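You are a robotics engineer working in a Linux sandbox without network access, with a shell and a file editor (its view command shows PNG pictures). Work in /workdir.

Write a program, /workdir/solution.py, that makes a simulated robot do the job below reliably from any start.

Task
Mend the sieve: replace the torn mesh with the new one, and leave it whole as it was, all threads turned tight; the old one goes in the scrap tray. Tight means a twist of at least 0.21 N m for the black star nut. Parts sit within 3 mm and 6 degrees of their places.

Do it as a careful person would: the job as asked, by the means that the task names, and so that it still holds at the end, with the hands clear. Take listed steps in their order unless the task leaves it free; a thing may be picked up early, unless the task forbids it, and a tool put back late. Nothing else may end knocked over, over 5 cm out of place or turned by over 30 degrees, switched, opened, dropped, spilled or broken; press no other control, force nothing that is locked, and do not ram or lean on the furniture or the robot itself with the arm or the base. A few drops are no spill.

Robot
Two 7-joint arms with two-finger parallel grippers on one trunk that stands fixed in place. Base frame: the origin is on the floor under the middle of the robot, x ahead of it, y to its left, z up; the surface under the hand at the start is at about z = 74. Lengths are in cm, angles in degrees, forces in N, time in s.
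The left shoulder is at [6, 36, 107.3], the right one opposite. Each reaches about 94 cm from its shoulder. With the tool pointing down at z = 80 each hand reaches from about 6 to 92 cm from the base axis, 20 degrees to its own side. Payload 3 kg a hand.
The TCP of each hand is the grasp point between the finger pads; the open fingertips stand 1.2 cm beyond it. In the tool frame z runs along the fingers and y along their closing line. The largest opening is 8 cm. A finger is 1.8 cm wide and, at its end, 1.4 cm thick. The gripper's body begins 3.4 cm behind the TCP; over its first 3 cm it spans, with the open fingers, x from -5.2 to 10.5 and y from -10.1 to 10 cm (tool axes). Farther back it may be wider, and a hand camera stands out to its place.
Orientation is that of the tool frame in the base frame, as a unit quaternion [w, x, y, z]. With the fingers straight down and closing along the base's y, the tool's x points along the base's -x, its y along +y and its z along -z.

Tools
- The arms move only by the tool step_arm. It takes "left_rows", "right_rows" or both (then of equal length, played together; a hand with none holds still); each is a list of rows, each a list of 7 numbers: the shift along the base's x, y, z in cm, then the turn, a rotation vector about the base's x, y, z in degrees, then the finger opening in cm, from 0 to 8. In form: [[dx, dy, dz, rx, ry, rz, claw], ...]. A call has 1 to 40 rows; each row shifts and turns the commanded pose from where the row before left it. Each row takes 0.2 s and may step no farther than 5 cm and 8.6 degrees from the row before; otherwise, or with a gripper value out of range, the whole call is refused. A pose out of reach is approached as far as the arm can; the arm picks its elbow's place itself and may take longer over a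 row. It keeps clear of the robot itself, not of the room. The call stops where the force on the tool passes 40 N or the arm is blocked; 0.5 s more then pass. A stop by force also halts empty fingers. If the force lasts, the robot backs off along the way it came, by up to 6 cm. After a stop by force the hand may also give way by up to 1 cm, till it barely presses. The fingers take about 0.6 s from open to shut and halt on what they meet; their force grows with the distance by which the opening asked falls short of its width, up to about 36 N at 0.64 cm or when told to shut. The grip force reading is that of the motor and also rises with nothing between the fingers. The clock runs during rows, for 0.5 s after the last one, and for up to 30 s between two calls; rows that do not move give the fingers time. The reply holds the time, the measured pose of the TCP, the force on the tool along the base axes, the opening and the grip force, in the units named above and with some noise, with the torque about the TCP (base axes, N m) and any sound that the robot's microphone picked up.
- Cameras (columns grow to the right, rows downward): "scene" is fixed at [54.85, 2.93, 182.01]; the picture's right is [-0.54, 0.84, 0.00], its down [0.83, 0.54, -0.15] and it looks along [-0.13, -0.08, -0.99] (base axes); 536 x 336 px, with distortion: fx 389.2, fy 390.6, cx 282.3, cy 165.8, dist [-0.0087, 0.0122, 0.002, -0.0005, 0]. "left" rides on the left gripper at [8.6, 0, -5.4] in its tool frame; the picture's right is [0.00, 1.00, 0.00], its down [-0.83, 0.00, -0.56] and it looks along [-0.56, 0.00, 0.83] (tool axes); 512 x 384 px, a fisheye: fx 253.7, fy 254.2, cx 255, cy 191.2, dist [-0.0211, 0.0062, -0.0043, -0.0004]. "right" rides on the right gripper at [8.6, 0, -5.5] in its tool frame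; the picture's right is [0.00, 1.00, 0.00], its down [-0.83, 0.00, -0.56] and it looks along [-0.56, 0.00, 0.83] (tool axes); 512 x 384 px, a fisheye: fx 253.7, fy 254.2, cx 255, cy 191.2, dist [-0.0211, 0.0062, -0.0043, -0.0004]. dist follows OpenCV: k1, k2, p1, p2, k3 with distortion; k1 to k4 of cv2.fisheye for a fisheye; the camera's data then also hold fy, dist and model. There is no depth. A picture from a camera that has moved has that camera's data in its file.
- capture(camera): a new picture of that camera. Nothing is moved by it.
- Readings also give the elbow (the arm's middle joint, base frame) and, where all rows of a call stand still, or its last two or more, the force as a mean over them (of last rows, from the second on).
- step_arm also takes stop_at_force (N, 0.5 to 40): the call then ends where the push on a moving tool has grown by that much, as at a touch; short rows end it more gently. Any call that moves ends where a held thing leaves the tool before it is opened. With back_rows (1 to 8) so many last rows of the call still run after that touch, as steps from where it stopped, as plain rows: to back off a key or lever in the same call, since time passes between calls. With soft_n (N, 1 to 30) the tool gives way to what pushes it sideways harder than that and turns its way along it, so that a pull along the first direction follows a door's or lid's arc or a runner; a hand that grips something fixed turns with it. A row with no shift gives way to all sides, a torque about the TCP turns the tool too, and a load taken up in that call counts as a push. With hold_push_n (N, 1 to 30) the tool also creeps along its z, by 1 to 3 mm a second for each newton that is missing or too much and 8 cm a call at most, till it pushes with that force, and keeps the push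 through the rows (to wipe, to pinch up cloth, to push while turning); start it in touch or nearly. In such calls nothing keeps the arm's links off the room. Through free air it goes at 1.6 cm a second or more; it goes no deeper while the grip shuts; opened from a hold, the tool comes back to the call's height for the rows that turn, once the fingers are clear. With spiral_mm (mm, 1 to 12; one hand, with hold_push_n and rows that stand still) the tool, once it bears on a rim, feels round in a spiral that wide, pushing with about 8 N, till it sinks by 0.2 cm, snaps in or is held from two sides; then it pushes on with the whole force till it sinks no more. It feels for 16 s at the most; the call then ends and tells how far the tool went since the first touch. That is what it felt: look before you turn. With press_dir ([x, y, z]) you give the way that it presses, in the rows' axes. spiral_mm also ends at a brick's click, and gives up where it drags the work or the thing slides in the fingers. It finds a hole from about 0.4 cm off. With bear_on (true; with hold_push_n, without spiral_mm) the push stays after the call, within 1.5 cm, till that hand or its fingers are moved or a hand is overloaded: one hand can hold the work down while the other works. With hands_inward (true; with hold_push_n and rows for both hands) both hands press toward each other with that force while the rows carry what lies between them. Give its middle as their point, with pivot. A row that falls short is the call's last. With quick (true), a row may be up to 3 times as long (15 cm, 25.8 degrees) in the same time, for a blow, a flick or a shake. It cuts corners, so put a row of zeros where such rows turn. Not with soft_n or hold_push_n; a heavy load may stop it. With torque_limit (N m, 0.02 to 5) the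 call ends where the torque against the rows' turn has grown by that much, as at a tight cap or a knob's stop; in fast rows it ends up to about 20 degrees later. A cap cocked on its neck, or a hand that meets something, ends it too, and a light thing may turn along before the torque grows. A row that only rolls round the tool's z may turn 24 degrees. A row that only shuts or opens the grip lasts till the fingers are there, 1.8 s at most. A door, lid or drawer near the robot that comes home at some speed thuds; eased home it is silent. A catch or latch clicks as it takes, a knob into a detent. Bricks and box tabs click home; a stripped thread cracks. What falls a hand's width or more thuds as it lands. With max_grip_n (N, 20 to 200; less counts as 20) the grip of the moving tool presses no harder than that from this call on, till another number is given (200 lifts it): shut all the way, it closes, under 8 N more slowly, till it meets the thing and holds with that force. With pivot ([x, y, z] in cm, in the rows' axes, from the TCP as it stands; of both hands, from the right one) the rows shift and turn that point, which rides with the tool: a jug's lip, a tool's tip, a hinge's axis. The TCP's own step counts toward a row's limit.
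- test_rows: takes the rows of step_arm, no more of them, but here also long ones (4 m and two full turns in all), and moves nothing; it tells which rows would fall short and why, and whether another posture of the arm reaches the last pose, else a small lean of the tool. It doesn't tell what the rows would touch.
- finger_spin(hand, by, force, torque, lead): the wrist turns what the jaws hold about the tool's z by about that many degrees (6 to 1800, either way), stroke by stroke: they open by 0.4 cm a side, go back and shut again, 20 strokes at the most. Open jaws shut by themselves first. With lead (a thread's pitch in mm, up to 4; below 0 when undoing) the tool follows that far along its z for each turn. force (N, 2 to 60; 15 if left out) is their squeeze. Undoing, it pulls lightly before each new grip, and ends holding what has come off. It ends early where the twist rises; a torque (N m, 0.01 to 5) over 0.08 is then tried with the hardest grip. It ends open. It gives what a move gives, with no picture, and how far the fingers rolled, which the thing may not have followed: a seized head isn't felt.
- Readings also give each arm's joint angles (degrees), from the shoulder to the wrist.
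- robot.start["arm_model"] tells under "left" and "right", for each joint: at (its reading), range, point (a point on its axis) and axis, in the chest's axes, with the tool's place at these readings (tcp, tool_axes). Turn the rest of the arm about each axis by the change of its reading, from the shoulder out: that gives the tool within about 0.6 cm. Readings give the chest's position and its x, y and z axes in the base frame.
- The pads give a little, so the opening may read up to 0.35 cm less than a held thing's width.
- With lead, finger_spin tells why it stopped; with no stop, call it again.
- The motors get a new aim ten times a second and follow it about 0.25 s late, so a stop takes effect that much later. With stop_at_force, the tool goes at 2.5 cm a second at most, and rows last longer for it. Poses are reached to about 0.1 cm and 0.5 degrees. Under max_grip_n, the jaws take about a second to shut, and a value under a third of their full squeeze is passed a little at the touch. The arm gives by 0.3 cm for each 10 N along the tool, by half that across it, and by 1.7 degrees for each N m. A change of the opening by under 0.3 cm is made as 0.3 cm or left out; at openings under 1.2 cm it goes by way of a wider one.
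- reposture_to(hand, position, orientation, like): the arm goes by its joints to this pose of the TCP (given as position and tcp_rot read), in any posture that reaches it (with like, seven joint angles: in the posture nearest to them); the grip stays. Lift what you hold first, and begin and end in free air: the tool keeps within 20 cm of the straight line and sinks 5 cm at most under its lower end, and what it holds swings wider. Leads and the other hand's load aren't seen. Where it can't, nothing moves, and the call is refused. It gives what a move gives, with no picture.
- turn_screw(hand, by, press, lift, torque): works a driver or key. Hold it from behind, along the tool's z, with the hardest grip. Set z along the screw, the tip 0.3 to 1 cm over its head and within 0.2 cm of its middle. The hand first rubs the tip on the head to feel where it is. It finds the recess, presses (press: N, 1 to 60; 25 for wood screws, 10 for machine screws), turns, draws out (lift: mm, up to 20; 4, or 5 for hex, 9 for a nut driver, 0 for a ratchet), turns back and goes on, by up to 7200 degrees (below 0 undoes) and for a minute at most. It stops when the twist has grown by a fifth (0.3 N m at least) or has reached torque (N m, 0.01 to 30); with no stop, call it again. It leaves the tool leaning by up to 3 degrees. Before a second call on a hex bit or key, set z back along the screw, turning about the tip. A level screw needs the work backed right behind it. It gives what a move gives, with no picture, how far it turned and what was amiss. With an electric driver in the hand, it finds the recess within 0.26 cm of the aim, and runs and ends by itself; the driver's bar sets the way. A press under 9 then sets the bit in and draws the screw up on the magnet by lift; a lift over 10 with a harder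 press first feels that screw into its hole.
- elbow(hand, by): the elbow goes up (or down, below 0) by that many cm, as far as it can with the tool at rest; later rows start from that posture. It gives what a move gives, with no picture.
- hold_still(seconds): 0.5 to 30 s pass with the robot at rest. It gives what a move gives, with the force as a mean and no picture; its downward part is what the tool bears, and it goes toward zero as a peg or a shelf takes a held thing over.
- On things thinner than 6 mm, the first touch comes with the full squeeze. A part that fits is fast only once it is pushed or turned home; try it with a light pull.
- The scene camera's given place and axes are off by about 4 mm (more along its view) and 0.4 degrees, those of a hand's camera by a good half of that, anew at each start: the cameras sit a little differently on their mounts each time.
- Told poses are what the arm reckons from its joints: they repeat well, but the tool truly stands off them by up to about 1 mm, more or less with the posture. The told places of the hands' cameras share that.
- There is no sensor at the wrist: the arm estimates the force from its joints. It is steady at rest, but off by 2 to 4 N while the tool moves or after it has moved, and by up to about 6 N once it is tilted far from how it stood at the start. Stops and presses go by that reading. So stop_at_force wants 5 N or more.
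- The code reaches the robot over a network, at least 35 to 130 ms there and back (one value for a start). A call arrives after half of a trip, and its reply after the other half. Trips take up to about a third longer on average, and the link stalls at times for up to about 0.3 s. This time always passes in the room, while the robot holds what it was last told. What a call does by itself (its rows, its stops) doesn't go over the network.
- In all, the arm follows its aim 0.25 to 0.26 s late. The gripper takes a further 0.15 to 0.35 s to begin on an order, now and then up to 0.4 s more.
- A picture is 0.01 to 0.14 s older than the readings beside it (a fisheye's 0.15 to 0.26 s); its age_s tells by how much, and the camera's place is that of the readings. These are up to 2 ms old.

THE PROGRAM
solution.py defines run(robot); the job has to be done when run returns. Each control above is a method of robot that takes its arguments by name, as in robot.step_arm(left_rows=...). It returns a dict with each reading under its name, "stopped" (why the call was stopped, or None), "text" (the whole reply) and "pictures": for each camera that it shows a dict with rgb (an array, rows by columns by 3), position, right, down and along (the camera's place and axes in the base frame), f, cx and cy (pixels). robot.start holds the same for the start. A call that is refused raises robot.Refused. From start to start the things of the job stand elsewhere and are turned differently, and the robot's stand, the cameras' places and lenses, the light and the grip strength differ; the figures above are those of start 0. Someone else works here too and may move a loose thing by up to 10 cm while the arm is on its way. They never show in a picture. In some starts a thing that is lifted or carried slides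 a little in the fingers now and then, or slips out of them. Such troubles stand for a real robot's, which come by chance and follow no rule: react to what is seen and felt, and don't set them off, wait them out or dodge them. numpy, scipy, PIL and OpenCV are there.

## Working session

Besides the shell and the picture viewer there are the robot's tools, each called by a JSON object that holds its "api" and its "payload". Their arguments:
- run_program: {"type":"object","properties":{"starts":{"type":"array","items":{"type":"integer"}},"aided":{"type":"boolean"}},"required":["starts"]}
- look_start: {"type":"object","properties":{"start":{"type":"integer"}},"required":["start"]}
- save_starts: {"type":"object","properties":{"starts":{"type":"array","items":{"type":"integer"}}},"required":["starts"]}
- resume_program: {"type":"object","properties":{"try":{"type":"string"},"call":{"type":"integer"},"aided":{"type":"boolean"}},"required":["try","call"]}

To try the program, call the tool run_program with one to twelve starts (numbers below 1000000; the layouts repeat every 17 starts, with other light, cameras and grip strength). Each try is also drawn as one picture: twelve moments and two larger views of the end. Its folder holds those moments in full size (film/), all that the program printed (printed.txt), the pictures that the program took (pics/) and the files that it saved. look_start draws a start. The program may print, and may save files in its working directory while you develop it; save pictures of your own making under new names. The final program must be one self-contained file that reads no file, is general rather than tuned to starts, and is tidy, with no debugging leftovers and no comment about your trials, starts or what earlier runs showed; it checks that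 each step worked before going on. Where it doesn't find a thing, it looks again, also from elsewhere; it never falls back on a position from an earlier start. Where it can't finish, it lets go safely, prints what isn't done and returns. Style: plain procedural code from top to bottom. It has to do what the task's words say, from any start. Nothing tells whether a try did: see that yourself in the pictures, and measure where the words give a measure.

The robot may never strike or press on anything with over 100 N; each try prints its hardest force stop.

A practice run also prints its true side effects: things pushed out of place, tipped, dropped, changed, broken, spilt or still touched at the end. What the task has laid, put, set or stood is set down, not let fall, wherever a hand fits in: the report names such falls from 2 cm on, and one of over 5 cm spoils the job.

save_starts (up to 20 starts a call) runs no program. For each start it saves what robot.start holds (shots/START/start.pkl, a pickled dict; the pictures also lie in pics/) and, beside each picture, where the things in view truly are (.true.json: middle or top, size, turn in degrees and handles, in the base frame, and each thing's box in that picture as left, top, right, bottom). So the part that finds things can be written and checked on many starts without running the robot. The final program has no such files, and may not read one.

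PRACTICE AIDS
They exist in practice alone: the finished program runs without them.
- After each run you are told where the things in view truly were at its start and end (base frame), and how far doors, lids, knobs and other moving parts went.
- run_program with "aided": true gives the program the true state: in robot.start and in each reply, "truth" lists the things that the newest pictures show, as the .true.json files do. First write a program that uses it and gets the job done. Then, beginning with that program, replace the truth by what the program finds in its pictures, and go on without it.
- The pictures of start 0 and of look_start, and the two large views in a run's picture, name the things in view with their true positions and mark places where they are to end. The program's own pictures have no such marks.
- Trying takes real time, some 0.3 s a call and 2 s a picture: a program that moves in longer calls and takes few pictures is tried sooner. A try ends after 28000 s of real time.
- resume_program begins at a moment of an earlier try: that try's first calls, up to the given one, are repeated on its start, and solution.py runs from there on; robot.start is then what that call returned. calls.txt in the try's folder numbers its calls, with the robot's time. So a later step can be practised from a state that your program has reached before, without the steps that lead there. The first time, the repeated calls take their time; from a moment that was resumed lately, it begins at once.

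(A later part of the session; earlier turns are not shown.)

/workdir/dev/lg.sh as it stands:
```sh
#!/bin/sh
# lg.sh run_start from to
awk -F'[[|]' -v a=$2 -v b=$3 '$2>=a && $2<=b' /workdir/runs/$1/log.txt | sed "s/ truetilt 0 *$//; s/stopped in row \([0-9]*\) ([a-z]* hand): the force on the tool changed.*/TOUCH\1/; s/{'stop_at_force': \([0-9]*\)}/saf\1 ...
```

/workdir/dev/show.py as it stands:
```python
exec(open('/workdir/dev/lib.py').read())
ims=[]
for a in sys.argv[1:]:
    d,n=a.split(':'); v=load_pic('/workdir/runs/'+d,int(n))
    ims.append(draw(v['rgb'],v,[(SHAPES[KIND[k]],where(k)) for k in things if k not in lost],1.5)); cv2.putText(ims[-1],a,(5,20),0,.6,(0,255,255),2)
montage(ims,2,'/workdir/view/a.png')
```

{"api": "run_program", "payload": {"starts": [0,1,2,3,8,9,10,11], "aided": true}}

```text
start 0: the program ran to its end; ended at 799 s after 494 calls; force stops 0; side effects: none; picture: runs/036_start0/film.png
truly, at the start (base frame, cm): sieve base frame middle [64.5, 6.7, 78.6], turned -91.0 degrees; new mesh middle [51.5, 35.4, 76.4], turned -163.0 degrees; sieve clamp frame middle [64.5, 6.7, 78.9], turned -91.0 degrees; green sieve handle middle [64.8, 18.4, 81.3], turned 89.0 degrees; green sieve handle middle [64.3, -5.0, 81.3], turned -91.0 degrees; black star nut middle [64.8, 16.8, 82.1], turned -91.0 degrees; black star nut middle [64.3, -3.4, 82.1], turned -91.0 degrees; torn mesh middle [64.5, 6.7, 77.5], turned -91.0 degrees; scrap tray top [48.0, -24.1, 74.4], turned -89.0 degrees; scrap tray middle [48.0, -24.1, 75.7], turned -89.0 degrees; mesh board middle [54.9, 46.5, 75.1], turned -74.0 degrees
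truly, at the end (base frame, cm): sieve base frame middle [64.5, 6.4, 78.6], turned -89.0 degrees; new mesh middle [64.6, 6.3, 77.5], turned 91.0 degrees; sieve clamp frame middle [64.6, 6.4, 78.9], turned -89.0 degrees; green sieve handle middle [64.4, 18.2, 81.3], turned 91.0 degrees; green sieve handle middle [64.7, -5.4, 81.3], turned -89.0 degrees; black star nut middle [43.0, 7.1, 74.8], turned -146.0 degrees; black star nut middle [42.2, 1.2, 74.8], turned -148.0 degrees; torn mesh middle [48.1, -24.3, 75.9], turned -89.0 degrees; scrap tray top [48.0, -24.1, 74.4], turned -89.0 degrees; scrap tray middle [48.0, -24.1, 75.7], turned -89.0 degrees
[190] Trying again: the first handle slipped out of the fingers
[232] Trying again: the second handle slipped out of the fingers
[254] Trying again: the second handle slipped out of the fingers
[267] Trying again: the second handle is not where it was
[409] Trying again: the second handle slipped out of the fingers
[432] Trying again: the second handle needed another grip
[457] Trying again: the second handle needed another grip
HANDLES ARE ON

start 1: the program ran to its end; ended at 803 s after 401 calls; force stops 0; side effects: none; picture: runs/036_start1/film.png
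truly, at the start (base frame, cm): sieve base frame middle [58.6, 12.6, 78.6], turned -112.0 degrees; new mesh middle [64.6, 47.1, 76.4], turned -148.0 degrees; sieve clamp frame middle [58.6, 12.6, 78.9], turned -112.0 degrees; green sieve handle middle [62.9, 23.5, 81.3], turned 68.0 degrees; green sieve handle middle [54.2, 1.7, 81.3], turned -112.0 degrees; black star nut middle [62.3, 22.0, 82.1], turned -112.0 degrees; black star nut middle [54.8, 3.2, 82.1], turned -112.0 degrees; torn mesh middle [58.6, 12.6, 77.5], turned -112.0 degrees; scrap tray top [54.0, -16.6, 74.4], turned -100.0 degrees; scrap tray middle [54.0, -16.6, 75.7], turned -100.0 degrees; mesh board middle [57.7, 46.4, 75.1], turned -103.0 degrees
truly, at the end (base frame, cm): sieve base frame middle [58.3, 12.2, 78.6], turned -110.0 degrees; new mesh middle [64.6, 47.1, 76.4], turned -148.0 degrees; sieve clamp frame middle [58.3, 12.2, 78.9], turned -110.0 degrees; green sieve handle middle [81.0, 42.0, 74.9], turned -102.0 degrees; green sieve handle middle [72.4, -20.8, 74.9], turned 9.0 degrees; black star nut middle [79.0, 33.1, 74.8], turned 179.0 degrees; black star nut middle [40.0, -11.9, 74.8], turned -172.0 degrees; torn mesh middle [58.4, 12.2, 77.5], turned -110.0 degrees; scrap tray top [54.0, -16.6, 74.4], turned -100.0 degrees
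[185] Trying again: the first handle slipped out of the fingers
[227] Trying again: the second handle slipped out of the fingers
[257] Trying again: the second handle is not where it was
[287] Trying again: the second handle is not where it was
[313] Trying again: the second handle is not where it was
[339] Trying again: the second handle is not where it was
[365] Trying again: the second handle is not where it was
[387] Trying again: the second handle cannot be made out in the fingers
[392] Trying again: the right hand fell short
[393] Stopped, as there is no room for the second handle. Not done: take the second handle off; take the clamp frame off; put the torn mesh in the scrap tray; put the new mesh on; put the clamp frame on; put the first handle on; put the second handle on; put the first nut on; tighten the first nut; put the second nut on; tighten the second nut
[393] While leaving: there is no room for the second handle

start 2: the program ran to its end; ended at 671 s after 445 calls; force stops 0; side effects: none; picture: runs/036_start2/film.png
truly, at the start (base frame, cm): sieve base frame middle [62.9, 16.9, 78.6], turned -93.0 degrees; new mesh middle [63.8, 43.0, 76.4], turned -10.0 degrees; sieve clamp frame middle [62.9, 16.9, 78.9], turned -93.0 degrees; green sieve handle middle [63.6, 28.5, 81.3], turned 87.0 degrees; green sieve handle middle [62.3, 5.2, 81.3], turned -93.0 degrees; black star nut middle [63.5, 26.9, 82.1], turned -93.0 degrees; black star nut middle [62.3, 6.8, 82.1], turned -93.0 degrees; torn mesh middle [62.9, 16.9, 77.5], turned -93.0 degrees; scrap tray top [63.1, -18.0, 74.4], turned -121.0 degrees; scrap tray middle [63.1, -18.0, 75.7], turned -121.0 degrees; mesh board middle [62.3, 52.8, 75.1], turned -104.0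 degrees
truly, at the end (base frame, cm): sieve base frame middle [63.0, 16.8, 78.6], turned -93.0 degrees; new mesh middle [62.9, 16.7, 77.5], turned -93.0 degrees; sieve clamp frame middle [62.9, 16.8, 78.9], turned -93.0 degrees; green sieve handle middle [63.6, 28.6, 81.3], turned 87.0 degrees; green sieve handle middle [62.3, 5.0, 81.3], turned -93.0 degrees; black star nut middle [45.9, -8.1, 74.8], turned -107.0 degrees; black star nut middle [46.0, -15.0, 74.8], turned -150.0 degrees; torn mesh middle [62.9, -18.0, 75.9], turned -121.0 degrees; scrap tray top [63.1, -18.0, 74.4], turned -121.0 degrees; scrap tray middle [63.1, -18.0, 75.7], turned -121.0 degrees
[186] Trying again: the first handle slipped out of the fingers
[203] Trying again: the fingers met something over the first handle
[233] Trying again: the second handle slipped out of the fingers
[363] Trying again: the first handle needed another grip
[399] Trying again: the second handle needed another grip
[424] Trying again: the second handle needed another grip
HANDLES ARE ON

start 3: the program ran to its end; ended at 625 s after 406 calls; force stops 0; side effects: none; picture: runs/036_start3/film.png
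truly, at the start (base frame, cm): sieve base frame middle [62.5, 15.4, 78.6], turned -63.0 degrees; new mesh middle [59.7, 51.1, 76.4], turned -148.0 degrees; sieve clamp frame middle [62.5, 15.4, 78.9], turned -63.0 degrees; green sieve handle middle [57.1, 25.8, 81.3], turned 117.0 degrees; green sieve handle middle [67.9, 5.0, 81.3], turned -63.0 degrees; black star nut middle [57.8, 24.4, 82.1], turned -63.0 degrees; black star nut middle [67.1, 6.5, 82.1], turned -63.0 degrees; torn mesh middle [62.5, 15.4, 77.5], turned -63.0 degrees; scrap tray top [59.7, -17.8, 74.4], turned -70.0 degrees; scrap tray middle [59.7, -17.8, 75.7], turned -70.0 degrees; mesh board middle [63.9, 52.9, 75.1], turned -82.0 degrees
truly, at the end (base frame, cm): sieve base frame middle [62.5, 15.5, 78.6], turned -62.0 degrees; new mesh middle [62.5, 15.5, 77.5], turned 117.0 degrees; sieve clamp frame middle [62.5, 15.5, 78.9], turned -63.0 degrees; green sieve handle middle [57.0, 26.0, 81.3], turned 117.0 degrees; green sieve handle middle [68.0, 5.1, 81.3], turned -63.0 degrees; black star nut middle [47.0, -1.0, 74.8], turned -151.0 degrees; black star nut middle [44.9, 5.1, 74.8], turned -133.0 degrees; torn mesh middle [59.6, -18.1, 75.9], turned -71.0 degrees; scrap tray top [59.7, -17.8, 74.4], turned -70.0 degrees; scrap tray middle [59.7, -17.8, 75.7], turned -70.0 degrees
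[178] Trying again: the first handle slipped out of the fingers
[191] Trying again: the first handle is not where it was
[239] Trying again: the second handle slipped out of the fingers
HANDLES ARE ON

start 8: the program ran to its end; ended at 713 s after 454 calls; force stops 0; side effects: none; picture: runs/036_start8/film.png
truly, at the start (base frame, cm): sieve base frame middle [66.5, 13.2, 78.6], turned -110.0 degrees; new mesh middle [65.7, 48.9, 76.4], turned 173.0 degrees; sieve clamp frame middle [66.5, 13.2, 78.9], turned -110.0 degrees; green sieve handle middle [70.5, 24.2, 81.3], turned 70.0 degrees; green sieve handle middle [62.5, 2.2, 81.3], turned -110.0 degrees; black star nut middle [70.0, 22.7, 82.1], turned -110.0 degrees; black star nut middle [63.0, 3.7, 82.1], turned -110.0 degrees; torn mesh middle [66.5, 13.2, 77.5], turned -110.0 degrees; scrap tray top [65.0, -17.8, 74.4], turned -90.0 degrees; scrap tray middle [65.0, -17.8, 75.7], turned -90.0 degrees; mesh board middle [60.5, 46.6, 75.1], turned -93.0 degrees
truly, at the end (base frame, cm): sieve base frame middle [66.4, 12.8, 78.6], turned -109.0 degrees; new mesh middle [66.3, 12.8, 77.5], turned 71.0 degrees; sieve clamp frame middle [66.3, 12.8, 78.9], turned -109.0 degrees; green sieve handle middle [70.2, 24.0, 81.3], turned 71.0 degrees; green sieve handle middle [62.4, 1.7, 81.3], turned -109.0 degrees; black star nut middle [49.0, 25.1, 74.8], turned -179.0 degrees; black star nut middle [48.0, -11.9, 74.8], turned -165.0 degrees; torn mesh middle [64.7, -17.9, 75.9], turned -90.0 degrees; scrap tray top [65.0, -17.9, 74.4], turned -90.0 degrees; scrap tray middle [65.0, -17.9, 75.7], turned -90.0 degrees
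[180] Trying again: the first handle slipped out of the fingers
[195] Trying again: the fingers met something over the first handle
[203] Trying again: the fingers met something over the first handle
[212] Trying again: the fingers met something over the first handle
[245] Trying again: the second handle slipped out of the fingers
[423] Trying again: the second handle needed another grip
HANDLES ARE ON

start 9: the program ran to its end; ended at 1030 s after 552 calls; force stops 0; side effects: none; picture: runs/036_start9/film.png
truly, at the start (base frame, cm): sieve base frame middle [62.6, 11.6, 78.6], turned -73.0 degrees; new mesh middle [59.7, 47.4, 76.4], turned -62.0 degrees; sieve clamp frame middle [62.6, 11.6, 78.9], turned -73.0 degrees; green sieve handle middle [59.1, 22.8, 81.3], turned 107.0 degrees; green sieve handle middle [66.1, 0.4, 81.3], turned -73.0 degrees; black star nut middle [59.6, 21.2, 82.1], turned -73.0 degrees; black star nut middle [65.6, 1.9, 82.1], turned -73.0 degrees; torn mesh middle [62.6, 11.6, 77.5], turned -73.0 degrees; scrap tray top [53.8, -20.6, 74.4], turned -99.0 degrees; scrap tray middle [53.8, -20.6, 75.7], turned -99.0 degrees; mesh board middle [60.2, 44.8, 75.1], turned -93.0 degrees
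truly, at the end (base frame, cm): sieve base frame middle [62.6, 11.5, 78.6], turned -72.0 degrees; new mesh middle [62.6, 11.6, 77.5], turned -72.0 degrees; sieve clamp frame middle [62.5, 11.5, 78.9], turned -72.0 degrees; green sieve handle middle [58.9, 22.7, 81.3], turned 108.0 degrees; green sieve handle middle [73.1, -26.7, 77.2], turned 89.0 degrees; black star nut middle [46.9, -1.1, 74.8], turned -39.0 degrees; black star nut middle [45.0, 6.0, 74.8], turned -43.0 degrees; torn mesh middle [53.7, -20.7, 75.9], turned -99.0 degrees; scrap tray top [53.8, -20.6, 74.4], turned -99.0 degrees
[176] Trying again: the first handle slipped out of the fingers
[196] Trying again: the second handle slipped out of the fingers
[381] Trying again: the second handle needed another grip
[403] Trying again: the second handle needed another grip
[429] Trying again: the second handle is not where it was
[439] Trying again: the second handle is not where it was
[449] Trying again: the second handle is not where it was
[459] Trying again: the second handle is not where it was
[472] Trying again: the second handle is not where it was
[482] Trying again: the second handle is not where it was
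[492] Trying again: the second handle is not where it was
[502] Trying again: the second handle is not where it was
[515] Trying again: the second handle is not where it was
[525] Trying again: the second handle is not where it was
[535] Trying again: the second handle is not where it was
[548] Trying again: the second handle is not where it was
[549] Stopped, as a step failed again and again. Not done: put the second handle on; put the first nut on; tighten the first nut; put the second nut on; tighten the second nut

start 10: the program ran to its end; ended at 670 s after 475 calls; force stops 0; side effects: none; picture: runs/036_start10/film.png
truly, at the start (base frame, cm): sieve base frame middle [47.6, 14.4, 78.6], turned -85.0 degrees; new mesh middle [54.4, 41.6, 76.4], turned 115.0 degrees; sieve clamp frame middle [47.6, 14.4, 78.9], turned -85.0 degrees; green sieve handle middle [46.6, 26.1, 81.3], turned 95.0 degrees; green sieve handle middle [48.6, 2.8, 81.3], turned -85.0 degrees; black star nut middle [46.8, 24.5, 82.1], turned -85.0 degrees; black star nut middle [48.4, 4.4, 82.1], turned -85.0 degrees; torn mesh middle [47.6, 14.4, 77.5], turned -85.0 degrees; scrap tray top [48.3, -15.6, 74.4], turned -113.0 degrees; scrap tray middle [48.3, -15.6, 75.7], turned -113.0 degrees; mesh board middle [52.4, 50.5, 75.1], turned -83.0 degrees
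truly, at the end (base frame, cm): sieve base frame middle [47.4, 14.3, 78.6], turned -84.0 degrees; new mesh middle [54.4, 41.6, 76.4], turned 115.0 degrees; sieve clamp frame middle [70.0, 13.1, 75.4], turned -84.0 degrees; green sieve handle middle [80.4, 42.6, 75.4], turned 19.0 degrees; green sieve handle middle [48.4, -8.1, 75.8], turned 61.0 degrees; black star nut middle [66.9, 33.1, 74.8], turned -179.0 degrees; black star nut middle [73.0, 33.0, 74.8], turned -146.0 degrees; torn mesh middle [48.2, -15.7, 76.9], turned -114.0 degrees; scrap tray top [48.3, -15.6, 74.4], turned -113.0 degrees
[198] Trying again: the first handle slipped out of the fingers
[235] Trying again: the second handle slipped out of the fingers
[269] Trying again: the torn mesh slipped out of the fingers
[293] Trying again: something lies under the torn mesh
[302] Trying again: something lies under the torn mesh
[312] Trying again: something lies under the torn mesh
[321] Trying again: the torn mesh needed another grip
[349] Trying again: the torn mesh slipped out of the fingers
[373] Trying again: something lies under the torn mesh
[382] Trying again: something lies under the torn mesh
[392] Trying again: something lies under the torn mesh
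[402] Trying again: something lies under the torn mesh
[411] Trying again: the torn mesh needed another grip
[434] Trying again: something lies under the torn mesh
[447] Trying again: the torn mesh does not lie in the tray
[471] Trying again: the torn mesh does not lie in the tray
[472] Stopped, as a step failed again and again. Not done: put the torn mesh in the scrap tray; put the new mesh on; put the clamp frame on; put the first handle on; put the second handle on; put the first nut on; tighten the first nut; put the second nut on; tighten the second nut

start 11: the program ran to its end; ended at 860 s after 538 calls; force stops 3, the hardest at 40 N; side effects: scrap tray was pushed out of place; picture: runs/036_start11/film.png
truly, at the start (base frame, cm): sieve base frame middle [56.1, 18.3, 78.6], turned -69.0 degrees; new mesh middle [52.1, 58.6, 76.4], turned -161.0 degrees; sieve clamp frame middle [56.1, 18.3, 78.9], turned -69.0 degrees; green sieve handle middle [51.8, 29.2, 81.3], turned 111.0 degrees; green sieve handle middle [60.4, 7.4, 81.3], turned -69.0 degrees; black star nut middle [52.4, 27.7, 82.1], turned -69.0 degrees; black star nut middle [59.8, 8.9, 82.1], turned -69.0 degrees; torn mesh middle [56.1, 18.3, 77.5], turned -69.0 degrees; scrap tray top [52.3, -16.5, 74.4], turned -89.0 degrees; scrap tray middle [52.3, -16.5, 75.7], turned -89.0 degrees; mesh board middle [51.8, 52.7, 75.1], turned -84.0 degrees
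truly, at the end (base frame, cm): sieve base frame middle [55.9, 18.2, 78.6], turned -68.0 degrees; new mesh middle [56.0, 18.2, 77.5], turned 112.0 degrees; sieve clamp frame middle [55.9, 18.1, 78.9], turned -68.0 degrees; green sieve handle middle [51.5, 29.1, 81.3], turned 112.0 degrees; green sieve handle middle [71.9, -21.3, 77.2], turned 106.0 degrees; black star nut middle [38.9, 4.1, 74.8], turned -123.0 degrees; black star nut middle [36.0, -9.0, 74.8], turned -148.0 degrees; torn mesh middle [82.6, -13.2, 75.9], turned 101.0 degrees; scrap tray top [82.3, -9.6, 74.4], turned 101.0 degrees; scrap tray middle [82.3, -9.6, 75.7], turned 101.0 degrees
n: the first handle slipped out of the fingers
[237] Trying again: the second handle slipped out of the fingers
[322] Trying again: the new mesh is not where it was
[391] Trying again: the first handle slipped out of the fingers
[431] Trying again: the second handle slipped out of the fingers
[454] Trying again: the fingers met something over the second handle
[459] Trying again: stopped in row 2 (right hand): the force on the tool passed its limit at 40 N (the readings are from after the stop); the commanded pose is now the measured one
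[475] Trying again: something lies under the second handle
[484] Trying again: the second handle needed another grip
[495] Trying again: stopped in row 2 (right hand): the force on the tool passed its limit at 40 N (the readings are from after the stop); the commanded pose is now the measured one
[500] Trying again: stopped in row 2 (right hand): the force on the tool passed its limit at 40 N (the readings are from after the stop); the commanded pose is now the measured one
[513] Trying again: stopped in row 2 (right hand): the arm was blocked (forearm on something outside); the commanded pose is now the measured one
[516] Trying again: stopped in row 2 (right hand): the arm was blocked (hand on something outside); the commanded pose is now the measured one
[519] Trying again: stopped in row 2 (right hand): the arm was blocked (hand on something outside); the commanded pose is now the measured one
[522] Trying again: stopped in row 2 (right hand): the arm was blocked (hand on something outside); the commanded pose is now the measured one
[525] Trying again: stopped in row 2 (right hand): the arm was blocked (hand on something outside); the commanded pose is now the measured one
[528] Trying again: stopped in row 2 (right hand): the arm was blocked (hand on something outside); the commanded pose is now the measured one
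[531] Trying again: stopped in row 2 (right hand): the arm was blocked (forearm on something outside); the commanded pose is now the measured one
[532] Stopped, as a step failed again and again. Not done: put the second handle on; put the first nut on; tighten the first nut; put the second nut on; tighten the second nut
[534] While leaving: stopped in row 2 (right hand): the arm was blocked (forearm on something outside); the commanded pose is now the measured one
[538] While leaving: stopped in row 2 (right hand): the arm was blocked (forearm on something outside); the commanded pose is now the measured one
```

```bash
cd /workdir; F='!!|see .* handle|load|toppled|search|STEP|TOUCH'; echo S1; sh dev/lg.sh 036_start1 227 262 150 | grep -E "$F"; sh dev/lg.sh 036_start1 376 393 150 | grep -v -E "search|toppled"; echo S9; sh dev/lg.sh 036_start9 400 441 150 | grep -E "$F"; echo S10;  sh dev/lg.sh 036_start10 235 262 150 | grep -E "$F"
```

```text
S1
[227|377s] !! Trying again: the second handle slipped out of the fingers
[232|381s] search left second handle [0.32 0.35 0.28 0.47 0.54 0.37 0.34 0.38 0.38 0.33] 0.54 (56.41 -5.19 77.81 y96.9 t5.4)
[232|381s] search left second handle [0.37 0.38 0.49 0.49 0.41 0.43 0.39 0.39 0.34 0.29 0.52 0.28 0.54 0.5 0.44 0.45 0.4 0.34 0.28 0.34 0.44 0.41 0.24
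[232|381s] toppled left second handle [0.52 0.49 0.47 0.46 0.45 0.41] 0.49 (57.21 -10.18 76.70 y-77.9 t146.1)
[235|395s] see second handle [0.4] (56.41 -5.19 77.81 y96.9 t5.4) err [-0.39 2.8 2.42] y-3.1 truetilt 128 FAILED
[238|398s] search left second handle [0.42 0.27 0.44 0.51 0.4 0.39 0.3 0.39 0.33 0.37] 0.51 (75.97 37.51 77.96 y-102.8 t6.6)
[238|398s] search left second handle [0.48 0.48 0.39 0.42 0.49 0.48 0.42 0.48 0.4 0.48 0.46 0.4 0.39 0.41 0.44 0.38 0.38 0.35 0.31 0.32 0.34 0.31 0.33
[238|398s] toppled left second handle [0.6 0.51 0.44 0.43 0.43 0.42] 0.6 (58.29 -6.44 75.79 y-96.0 t99.9)
[241|417s] see second handle [0.7] (57.94 -6.79 75.27 y-86.1 t100.5) err [ 0.41 1.19 -0.36] y173.9 truetilt 128 
[257|442s] see second handle [0.27] (57.94 -6.79 75.27 y-86.1 t100.5) err [ 0.41 1.19 -0.36] y173.9 truetilt 128 FAILED
[257|442s] !! Trying again: the second handle is not where it was
[376|765s] repo r n0 [56.78 -4.97 92.99] aim (31.05 -31.96 120.00 y0.2 t0.2) F[-0.6 -1.8 -0.9] w6.0 j3 22.7 
[377|766s] step r n1 [56.87 -4.97 92.99] aim (56.80 -4.97 93.00 y100.0 t22.0) F[0.5 -1.9 -0.3] w6.0 j3 22.8 
[378|767s] step r n2 [56.8 -5.01 86.11] aim (56.80 -4.97 86.15 y100.0 t22.0) F[0.7 -1.5 -1.4] w6.0 j3 22.7 
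[379|767s] see second handle [0.64] (56.87 -7.52 75.24 y100.0 t36.4) err [ 0.09 -0.57 0.41] y-0.0 truetilt 128 
[380|768s] step r n2 [56.58 -5.98 81.59] aim (56.61 -6.02 81.56 y100.0 t22.2) F[-0.2 -1.2 0.1] w6.0 j3 22.9 
[381|768s] see second handle [0.49] (56.85 -7.52 75.22 y100.2 t36.3) err [ 0.07 -0.56 0.4 ] y0.2 truetilt 128 
[382|772s] step r n5 [56.45 -5.05 79.37] aim (56.43 -5.01 79.35 y100.5 t22.4) F[-0.2 -1.5 -0.6] w6.0 j3 23.0 saf7 
[383|773s] step r n1 [56.42 -5.02 79.37] aim (56.43 -5.01 79.35 y100.5 t22.4) F[0.0 -1.2 -0.7] w4.94 j3 23.4 
[384|775s] step r n7 [56.37 -5.0 89.56] aim (56.43 -5.01 89.60 y100.5 t22.4) F[0.4 -2.0 -1.1] w4.94 j3 25.1 
[385|779s] step r n16 [75.32 -20.22 89.58] aim (75.33 -20.24 89.60 y10.0 t14.1) F[0.0 -1.6 -0.3] w4.94 j3 -10.3 
[386|780s] step r n3 [75.3 -20.19 80.94] aim (75.33 -20.24 80.86 y10.0 t14.1) F[0.9 -2.6 0.3] w4.94 j3 -9.2 
[387|780s] load second handle [0.39 0.39] (-3.94 0.02 -2.85 y-0.0 t13.6) err [-0.26 0.02 0.65] y-0.2 truetilt 164
[387|780s] !! Trying again: the second handle cannot be made out in the fingers
[388|782s] step r n4 [75.28 -20.21 86.26] aim (75.30 -20.20 86.36 y9.8 t14.0) F[-0.3 -2.2 0.3] w4.94 j3 -9.4 
[389|783s] step r n1 [75.49 -20.21 86.32] aim (75.43 -20.25 86.35 y9.9 t13.6) F[-0.4 -1.6 -0.2] w4.94 j3 -9.1 
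[390|784s] step r n2 [75.47 -20.29 80.85] aim (75.43 -20.25 80.84 y9.9 t13.6) F[-0.1 -2.7 -0.2] w4.94 j3 -8.4 
[391|784s] load second handle [0.39 0.72] (-3.60 0.02 -2.41 y-0.2 t28.8) err [-0.28 0.07 1.33] y0.6 truetilt 164
[392|786s] step r n3 [75.2 -20.32 76.93] aim (75.25 -20.27 75.38 y10.1 t28.8) F[-0.9 -3.2 -0.3] w4.94 j3 -6.8 
[392|786s] !! Trying again: the right hand fell short
[393|788s] step r n6 [75.22 -20.35 85.32] aim (75.20 -20.32 85.35 y10.0 t24.2) F[-0.4 -2.9 -1.0] w4.94 j3 -4.0 
[393|788s] !! Stopped as there is no room for the second handle. Not done: take the second handle off; take the clamp off; put the torn mesh in the sc
[393|788s] !! While leaving: there is no room for the second handle
S9
[403|655s] !! Trying again: the second handle needed another grip
[407|659s] search right second handle [0.43 0.41 0.36 0.64 0.33 0.32 0.34 0.43 0.56 0.34] 0.64 (73.20 -25.84 77.57 y-89.1 t18.8)
[407|659s] search right second handle [0.45 0.58 0.46 0.45 0.47 0.4 0.4 0.37 0.33 0.42 0.41 0.42 0.48 0.52 0.4 0.49 0.44 0.52 0.41 0.39 0.48 0.41 0.34
[407|659s] toppled right second handle [0.89 0.68 0.58 0.54 0.49 0.48] 0.89 (72.70 -24.46 76.01 y87.1 t101.3)
[410|672s] see second handle [0.37] (72.70 -24.46 76.01 y87.1 t101.3) err [-0.24 0.56 0.1 ] y-1.9 truetilt 90 FAILED
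[413|677s] search right second handle [0.29 0.29 0.32 0.2 0.24 0.27 0.21 0.3 0.14 0.23] 0.32 (74.11 -27.82 78.10 y179.5 t7.2)
[413|677s] search right second handle [0.3 0.36 0.46 0.46 0.47 0.43 0.3 0.3 0.28 0.24 0.27 0.29 0.33 0.36 0.26 0.3 0.25 0.34 0.2 0.26 0.32 0.31 0.17 0
[413|677s] toppled right second handle [0.64 0.64 0.63 0.61 0.6 0.5] 0.64 (73.49 -25.91 76.21 y97.0 t74.3)
[416|696s] see second handle [0.44] (73.49 -25.91 76.21 y97.0 t74.3) err [ 0.1 -0.12 0.91] y8.0 truetilt 90 FAILED
[420|702s] search None second handle [0.4 0.41 0.38 0.4 0.41 0.37 0.38 0.33 0.33 0.31] 0.41 (72.81 -26.98 82.06 y-91.3 t4.0)
[420|702s] search None second handle [0.37 0.37 0.38 0.36 0.4 0.44 0.42 0.41 0.4 0.43 0.42 0.44 0.37 0.36 0.32 0.36 0.28 0.37 0.29 0.38 0.31 0.29 0.29
[420|702s] toppled None second handle [0.9 0.88 0.7 0.63 0.62 0.48] 0.9 (72.16 -26.58 75.91 y86.0 t80.1)
[424|723s] search right second handle [0.24 0.36 0.34 0.21 0.19 0.37 0.27 0.21 0.29 0.19] 0.37 (76.64 -24.38 74.74 y175.2 t6.1)
[424|723s] see second handle [0.57] (72.97 -26.75 76.39 y87.8 t78.1) err [-0.01 -1.08 1.04] y-1.2 truetilt 90 
[427|728s] search right second handle [0.43 0.42 0.52 0.5 0.41 0.39 0.39 0.33 0.41 0.41] 0.52 (74.58 -22.98 76.06 y176.5 t13.8)
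[427|728s] see second handle [0.56] (72.93 -26.98 76.27 y89.7 t79.8) err [-0.08 -1.37 0.89] y0.7 truetilt 90 
[429|731s] search right second handle [0.49 0.43 0.54 0.65 0.57 0.61 0.63 0.47 0.71 0.65] 0.71 (72.10 -25.19 78.61 y0.9 t5.8)
[429|731s] see second handle [0.55] (72.93 -26.98 76.27 y89.7 t79.8) err [-0.08 -1.37 0.89] y0.7 truetilt 90 FAILED
[429|731s] !! Trying again: the second handle is not where it was
[433|737s] search right second handle [0.3 0.32 0.34 0.35 0.33 0.3 0.47 0.37 0.32 0.57] 0.57 (73.05 -24.89 76.13 y-91.5 t17.6)
[433|737s] search right second handle [0.51 0.45 0.47 0.42 0.4 0.38 0.38 0.44 0.48 0.35 0.49 0.46 0.41 0.29 0.5 0.47 0.4 0.34 0.46 0.34 0.37 0.41 0.36
[433|737s] toppled right second handle [0.89 0.89 0.65 0.6 0.58 0.58] 0.89 (73.46 -24.48 75.90 y91.9 t100.1)
[436|751s] search right second handle [0.18 0.18 0.4 0.19 0.34 0.13 0.24 0.14 0.34 0.21] 0.4 (77.31 -24.40 74.68 y-179.9 t2.6)
[436|751s] see second handle [0.5] (73.94 -24.63 75.36 y96.9 t96.5) err [ 0.61 0.51 -0.42] y7.9 truetilt 90 
[439|758s] see second handle [0.41] (73.94 -24.63 75.36 y96.9 t96.5) err [ 0.61 0.51 -0.42] y7.9 truetilt 90 FAILED
[439|758s] !! Trying again: the second handle is not where it was
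S10
[235|380s] !! Trying again: the second handle slipped out of the fingers
[240|384s] search left second handle [0.48 0.51 0.59 0.61 0.4 0.56 0.81 0.54 0.59 0.48] 0.81 (45.87 -12.26 74.43 y55.2 t2.5)
[240|384s] toppled left second handle [0.79 0.55 0.53 0.52 0.51 0.49] 0.73 (45.60 -11.94 76.54 y-161.3 t159.3)
[243|394s] see second handle [0.88] (45.94 -12.34 74.26 y54.1 t0.6) err [ 0.17 -0.03 -0.14] y0.1
[243|394s] STEP take_off clamp
[255|408s] load clamp [0.88 0.87] (-0.06 6.74 -2.50 y-179.8 t0.3) err [ 0.07 -0.03 0.06] y0.3
[257|411s] step l n3 [63.28 12.27 76.59] aim (63.31 12.24 76.38 y-84.0 t0.3) F[0.6 -0.5 -1.4] w2.57 j3 -16.2 saf7 TOUCH3
[260|413s] STEP scrap torn mesh
```

```bash
cd /workdir && sh dev/lg.sh 036_start11 431 460 150 | grep -v "search"; echo; sh dev/lg.sh 036_start11 484 516 130 | grep -v -E "search|toppled|!!"; python dev/show.py 036_start1:235 036_start9:429
```

```text
[431|698s] step r n8 [69.2 -9.37 86.55] aim (69.30 -9.34 86.66 y-51.1 t36.6) F[-0.4 -0.7 -0.9] w0.32 j3 15.4 stopped in row 8 (right hand): the held t
[431|698s] !! Trying again: the second handle slipped out of the fingers
[432|699s] step r n1 [69.19 -9.37 86.56] aim (69.20 -9.37 86.55 y-51.2 t36.8) F[0.7 0.2 -1.1] w1.12 j3 15.4 
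[433|700s] step r n1 [69.22 -9.37 87.98] aim (69.20 -9.37 88.00 y-51.2 t36.8) F[-0.4 -0.2 -1.4] w1.12 j3 15.4 
[434|701s] step r n2 [69.2 -9.4 93.03] aim (69.20 -9.37 93.00 y-51.2 t36.8) F[-1.1 -0.3 -1.7] w1.12 j3 15.7 
[435|704s] repo r n0 [30.98 -31.97 119.99] aim (69.20 -9.37 93.00 y-51.2 t36.8) F[1.7 -0.8 -0.3] w1.12 j3 0.4 
[436|705s] step r n1 [31.0 -31.96 119.98] aim (31.00 -32.00 120.00 y0.0 t0.0) F[0.9 -0.5 -0.6] w1.12 j3 0.3 
[437|709s] repo l n0 [65.58 -6.55 92.93] aim (31.07 31.92 120.02 y-0.1 t0.2) F[-1.1 -2.2 -1.3] w5.65 j3 0.8 
[438|709s] step l n1 [65.59 -6.55 93.13] aim (65.60 -6.56 93.00 y-26.1 t0.0) F[-0.7 -2.4 -1.3] w5.65 j3 1.0 
[439|710s] step l n1 [65.58 -6.53 93.09] aim (65.60 -6.56 93.00 y-26.1 t0.0) F[-0.7 -2.3 -1.3] w5.65 j3 1.0 
[440|710s] toppled left second handle [0.86 0.86 0.69 0.65 0.63 0.62] 0.86 (64.64 -7.44 75.75 y95.1 t164.1)
[441|724s] step l n8 [64.53 -4.97 88.07] aim (64.52 -4.95 88.00 y-87.1 t0.0) F[0.4 -2.2 -1.8] w5.65 j3 11.5 
[442|724s] step l n1 [64.51 -5.03 88.08] aim (64.52 -4.95 88.00 y-87.1 t0.0) F[0.5 -2.2 -1.9] w5.65 j3 11.5 
[443|724s] see second handle [0.82] (64.64 -7.56 75.70 y96.0 t164.4) err [-0.02 -0.06 -0.12] y179.0 truetilt 164 
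[443|724s] see scrap tray [0.66] (52.20 -16.70 73.94 y91.1 t0.0) err [-0.1 -0.2 -0.01] y0.1
[444|726s] step l n2 [64.49 -4.94 93.04] aim (64.52 -4.95 93.00 y-87.1 t0.0) F[0.6 -1.5 -0.6] w5.65 j3 12.3 
[445|730s] repo l n0 [31.01 31.99 119.97] aim (64.52 -4.95 93.00 y-87.1 t0.0) F[0.2 -1.1 -1.3] w5.65 j3 -0.1 
[446|730s] step l n1 [31.0 31.99 119.97] aim (31.00 32.00 120.00 y0.0 t0.0) F[0.3 -1.1 -1.4] w5.65 j3 -0.1 
[447|734s] repo r n0 [64.89 -9.33 92.96] aim (31.00 -32.00 120.00 y0.0 t0.0) F[0.0 0.2 -0.2] w1.12 j3 0.5 
[448|735s] step r n1 [64.87 -9.31 93.02] aim (64.87 -9.33 93.00 y97.1 t0.4) F[2.3 0.3 -1.0] w6.05 j3 0.7 
[449|736s] step r n3 [64.87 -9.29 83.24] aim (64.87 -9.33 83.16 y97.1 t0.4) F[2.3 0.5 -0.8] w6.05 j3 1.3 
[450|736s] see second handle [0.98] (64.51 -7.47 75.78 y95.1 t164.1) err [-0.14 0.03 -0.03] y178.1 truetilt 164 
[451|738s] step r n2 [64.76 -9.24 78.74] aim (64.75 -9.24 78.65 y97.6 t0.0) F[1.3 0.8 0.0] w6.05 j3 0.0 
[452|738s] see second handle [0.89] (64.54 -7.49 75.79 y96.0 t164.1) err [-0.11 0. -0.02] y179.0 truetilt 164 
[453|739s] step r n5 [64.76 -9.24 78.71] aim (64.84 -9.26 76.20 y97.8 t0.7) F[0.5 -0.9 0.3] w6.05 j3 -0.3 saf7 TOUCH2
[454|740s] step r n6 [64.79 -9.24 78.72] aim (64.84 -9.26 76.20 y97.8 t0.7) F[0.9 -0.9 1.9] w6.05 j3 -0.3 saf7 TOUCH2
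[454|740s] !! Trying again: the fingers met something over the second handle
[455|742s] step r n4 [64.66 -9.3 87.88] aim (64.79 -9.24 88.00 y97.5 t0.2) F[1.9 -2.2 -1.1] w6.05 j3 0.3 
[456|743s] step r n2 [64.4 -6.92 88.02] aim (64.47 -6.96 88.00 y97.7 t12.0) F[1.1 -0.8 1.5] w6.05 j3 -4.5 
[457|744s] step r n2 [64.4 -6.96 82.63] aim (64.47 -6.96 82.64 y97.7 t12.0) F[0.0 -0.6 -1.1] w6.05 j3 -4.3 
[458|744s] see second handle [0.95] (64.49 -7.45 75.76 y95.2 t163.9) err [-0.16 0.04 -0.04] y178.2 truetilt 164 
[459|746s] step r n2 [64.3 -6.52 78.71] aim (64.37 -6.41 77.95 y97.6 t12.2) F[0.2 -1.1 -1.3] w6.05 j3 -4.0 stopped in row 2 (right hand): the force on
[459|746s] !! Trying again: stopped in row 2 (right hand): the force on the tool passed its limit at 40 N (the readings are from after the stop); the 
[460|747s] step r n4 [64.32 -6.56 87.96] aim (64.30 -6.52 88.00 y97.9 t12.0) F[1.0 0.5 -0.8] w6.05 j3 -3.2 

[484|781s] step r n3 [71.39 -19.52 83.36] aim (71.42 -19.47 83.50 y101.7 t14.7) F[0.4 -0.2 0.3] w5.94 j3 0.0 
[485|782s] step r n2 [71.33 -19.51 88.0] aim (71.39 -19.52 88.00 y102.5 t14.4) F[0.7 0.2 -1.9] w5.94 j3 0.4 
[486|784s] step r n2 [72.09 -22.55 93.05] aim (72.14 -22.69 93.00 y101.9 t0.0) F[0.8 -0.5 -1.7] w5.94 j3 4.6 
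[487|784s] step r n1 [72.08 -22.67 93.07] aim (72.14 -22.69 93.00 y101.9 t0.0) F[1.0 0.4 -2.0] w5.94 j3 4.6 
[489|792s] step r n7 [69.8 -22.15 88.1] aim (69.76 -22.06 88.00 y43.9 t0.0) F[-0.5 -0.4 -0.6] w5.94 j3 -6.1 
[490|792s] step r n1 [69.77 -22.07 88.07] aim (69.76 -22.06 88.00 y43.9 t0.0) F[-1.3 -0.2 -0.3] w5.94 j3 -6.0 
[491|792s] see second handle [0.61] (71.66 -20.23 75.74 y93.9 t163.6) err [-0. -0.01 -0.06] y170.9 truetilt 164 
[491|792s] see scrap tray [0.25] (52.20 -16.70 73.94 y91.1 t0.0) err [-9.3 14.2 -0.01] y-10.9 truetilt 0 FAILED
[492|799s] step r n19 [72.25 -22.42 88.08] aim (72.22 -22.48 88.00 y-76.7 t36.7) F[-0.5 1.7 -1.0] w5.94 j3 -10.8 
[493|800s] step r n2 [72.19 -22.4 83.26] aim (72.22 -22.48 83.04 y-76.7 t36.7) F[0.3 -0.1 0.1] w5.94 j3 -11.4 
[494|800s] see second handle [0.9] (71.70 -20.38 75.79 y94.7 t163.4) err [ 0.02 -0.16 0. ] y171.7 truetilt 164 
[495|802s] step r n2 [72.54 -23.7 78.93] aim (72.61 -24.02 78.04 y-77.1 t36.5) F[1.2 0.6 0.9] w5.94 j3 -10.6 stopped in row 2 (rig
[496|803s] step r n4 [72.52 -23.71 87.96] aim (72.54 -23.70 88.00 y-77.4 t37.1) F[0.7 -0.5 -2.0] w5.94 j3 -11.9 
[497|804s] step r n1 [72.17 -22.7 87.92] aim (72.24 -22.64 88.00 y-77.1 t36.5) F[0.7 -0.5 -2.0] w5.94 j3 -11.5 
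[498|805s] step r n2 [72.26 -22.7 83.1] aim (72.24 -22.64 83.11 y-77.1 t36.5) F[0.2 -1.0 -0.5] w5.94 j3 -10.4 
[499|805s] see second handle [0.91] (71.65 -20.32 75.78 y94.3 t163.3) err [-0.02 -0.11 -0.01] y171.3 truetilt 164 
[500|807s] step r n2 [72.51 -23.64 78.93] aim (72.57 -23.95 78.03 y-77.0 t36.4) F[-0.3 0.0 1.2] w5.94 j3 -9.5 stopped in row 2 (ri
[501|808s] step r n4 [72.48 -23.71 87.9] aim (72.51 -23.64 88.00 y-77.0 t36.5) F[-0.7 0.0 -2.8] w5.94 j3 -10.8 
[502|809s] step r n1 [72.16 -22.7 87.97] aim (72.20 -22.58 88.00 y-77.0 t36.4) F[0.0 -0.5 -1.8] w5.94 j3 -10.4 
[503|810s] step r n2 [72.17 -22.62 83.06] aim (72.20 -22.58 83.10 y-77.0 t36.4) F[0.8 0.7 -1.9] w5.94 j3 -9.1 
[504|810s] see second handle [0.92] (71.69 -20.38 75.75 y94.8 t163.1) err [ 0.02 -0.17 -0.03] y171.8 truetilt 164 
[505|812s] step r n2 [72.61 -24.1 77.92] aim (72.61 -24.00 78.01 y-77.1 t36.2) F[0.2 1.0 -1.0] w5.94 j3 -8.3 
[506|812s] see second handle [0.9] (71.72 -20.35 75.77 y95.4 t163.1) err [ 0.05 -0.14 -0. ] y172.4 truetilt 164 
[507|814s] step r n5 [72.26 -22.58 76.34] aim (72.23 -22.44 76.18 y-77.4 t35.8) F[1.3 0.7 -0.2] w5.94 j3 -7.6 saf7 TOUCH5
[508|820s] step r n1 [72.28 -22.67 76.4] aim (72.26 -22.58 76.34 y-77.3 t36.0) F[-1.2 1.7 3.2] w5.26 j3 -7.4 
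[509|822s] step r n8 [72.22 -22.66 86.91] aim (72.26 -22.58 86.96 y-77.3 t36.0) F[-0.1 0.3 -6.1] w5.26 j3 -8.8 
[510|828s] step r n30 [71.9 -22.68 86.91] aim (72.04 -22.54 86.95 y94.3 t37.0) F[1.0 -0.4 -4.8] w5.26 j3 33.5 
[511|829s] step r n2 [71.93 -22.57 82.81] aim (72.04 -22.54 82.92 y94.3 t37.0) F[0.0 0.0 -3.7] w5.26 j3 32.4 
[512|829s] load second handle [0.87 0.89] (-1.59 0.17 -1.88 y-179.4 t127.2) err [-0.09 -0.13 0.11] y-133.4 truetilt 92
[513|831s] step r n2 [72.29 -22.65 80.65] aim (72.22 -22.76 79.06 y94.2 t37.2) F[-0.7 0.4 -0.4] w5.26 j3 32.1 stopped in row 2 (ri
[514|833s] step r n6 [72.3 -22.68 88.51] aim (72.29 -22.65 88.56 y94.6 t37.1) F[0.2 0.4 -4.0] w5.26 j3 34.4 
[515|834s] step r n1 [72.2 -22.76 88.5] aim (72.23 -22.75 88.57 y95.1 t37.2) F[1.4 1.6 -3.3] w5.26 j3 34.5 
[516|835s] step r n2 [72.12 -22.72 85.57] aim (72.23 -22.75 83.06 y95.1 t37.2) F[1.2 0.5 -4.9] w5.26 j3 33.5 stopped in row 2 (rig
```

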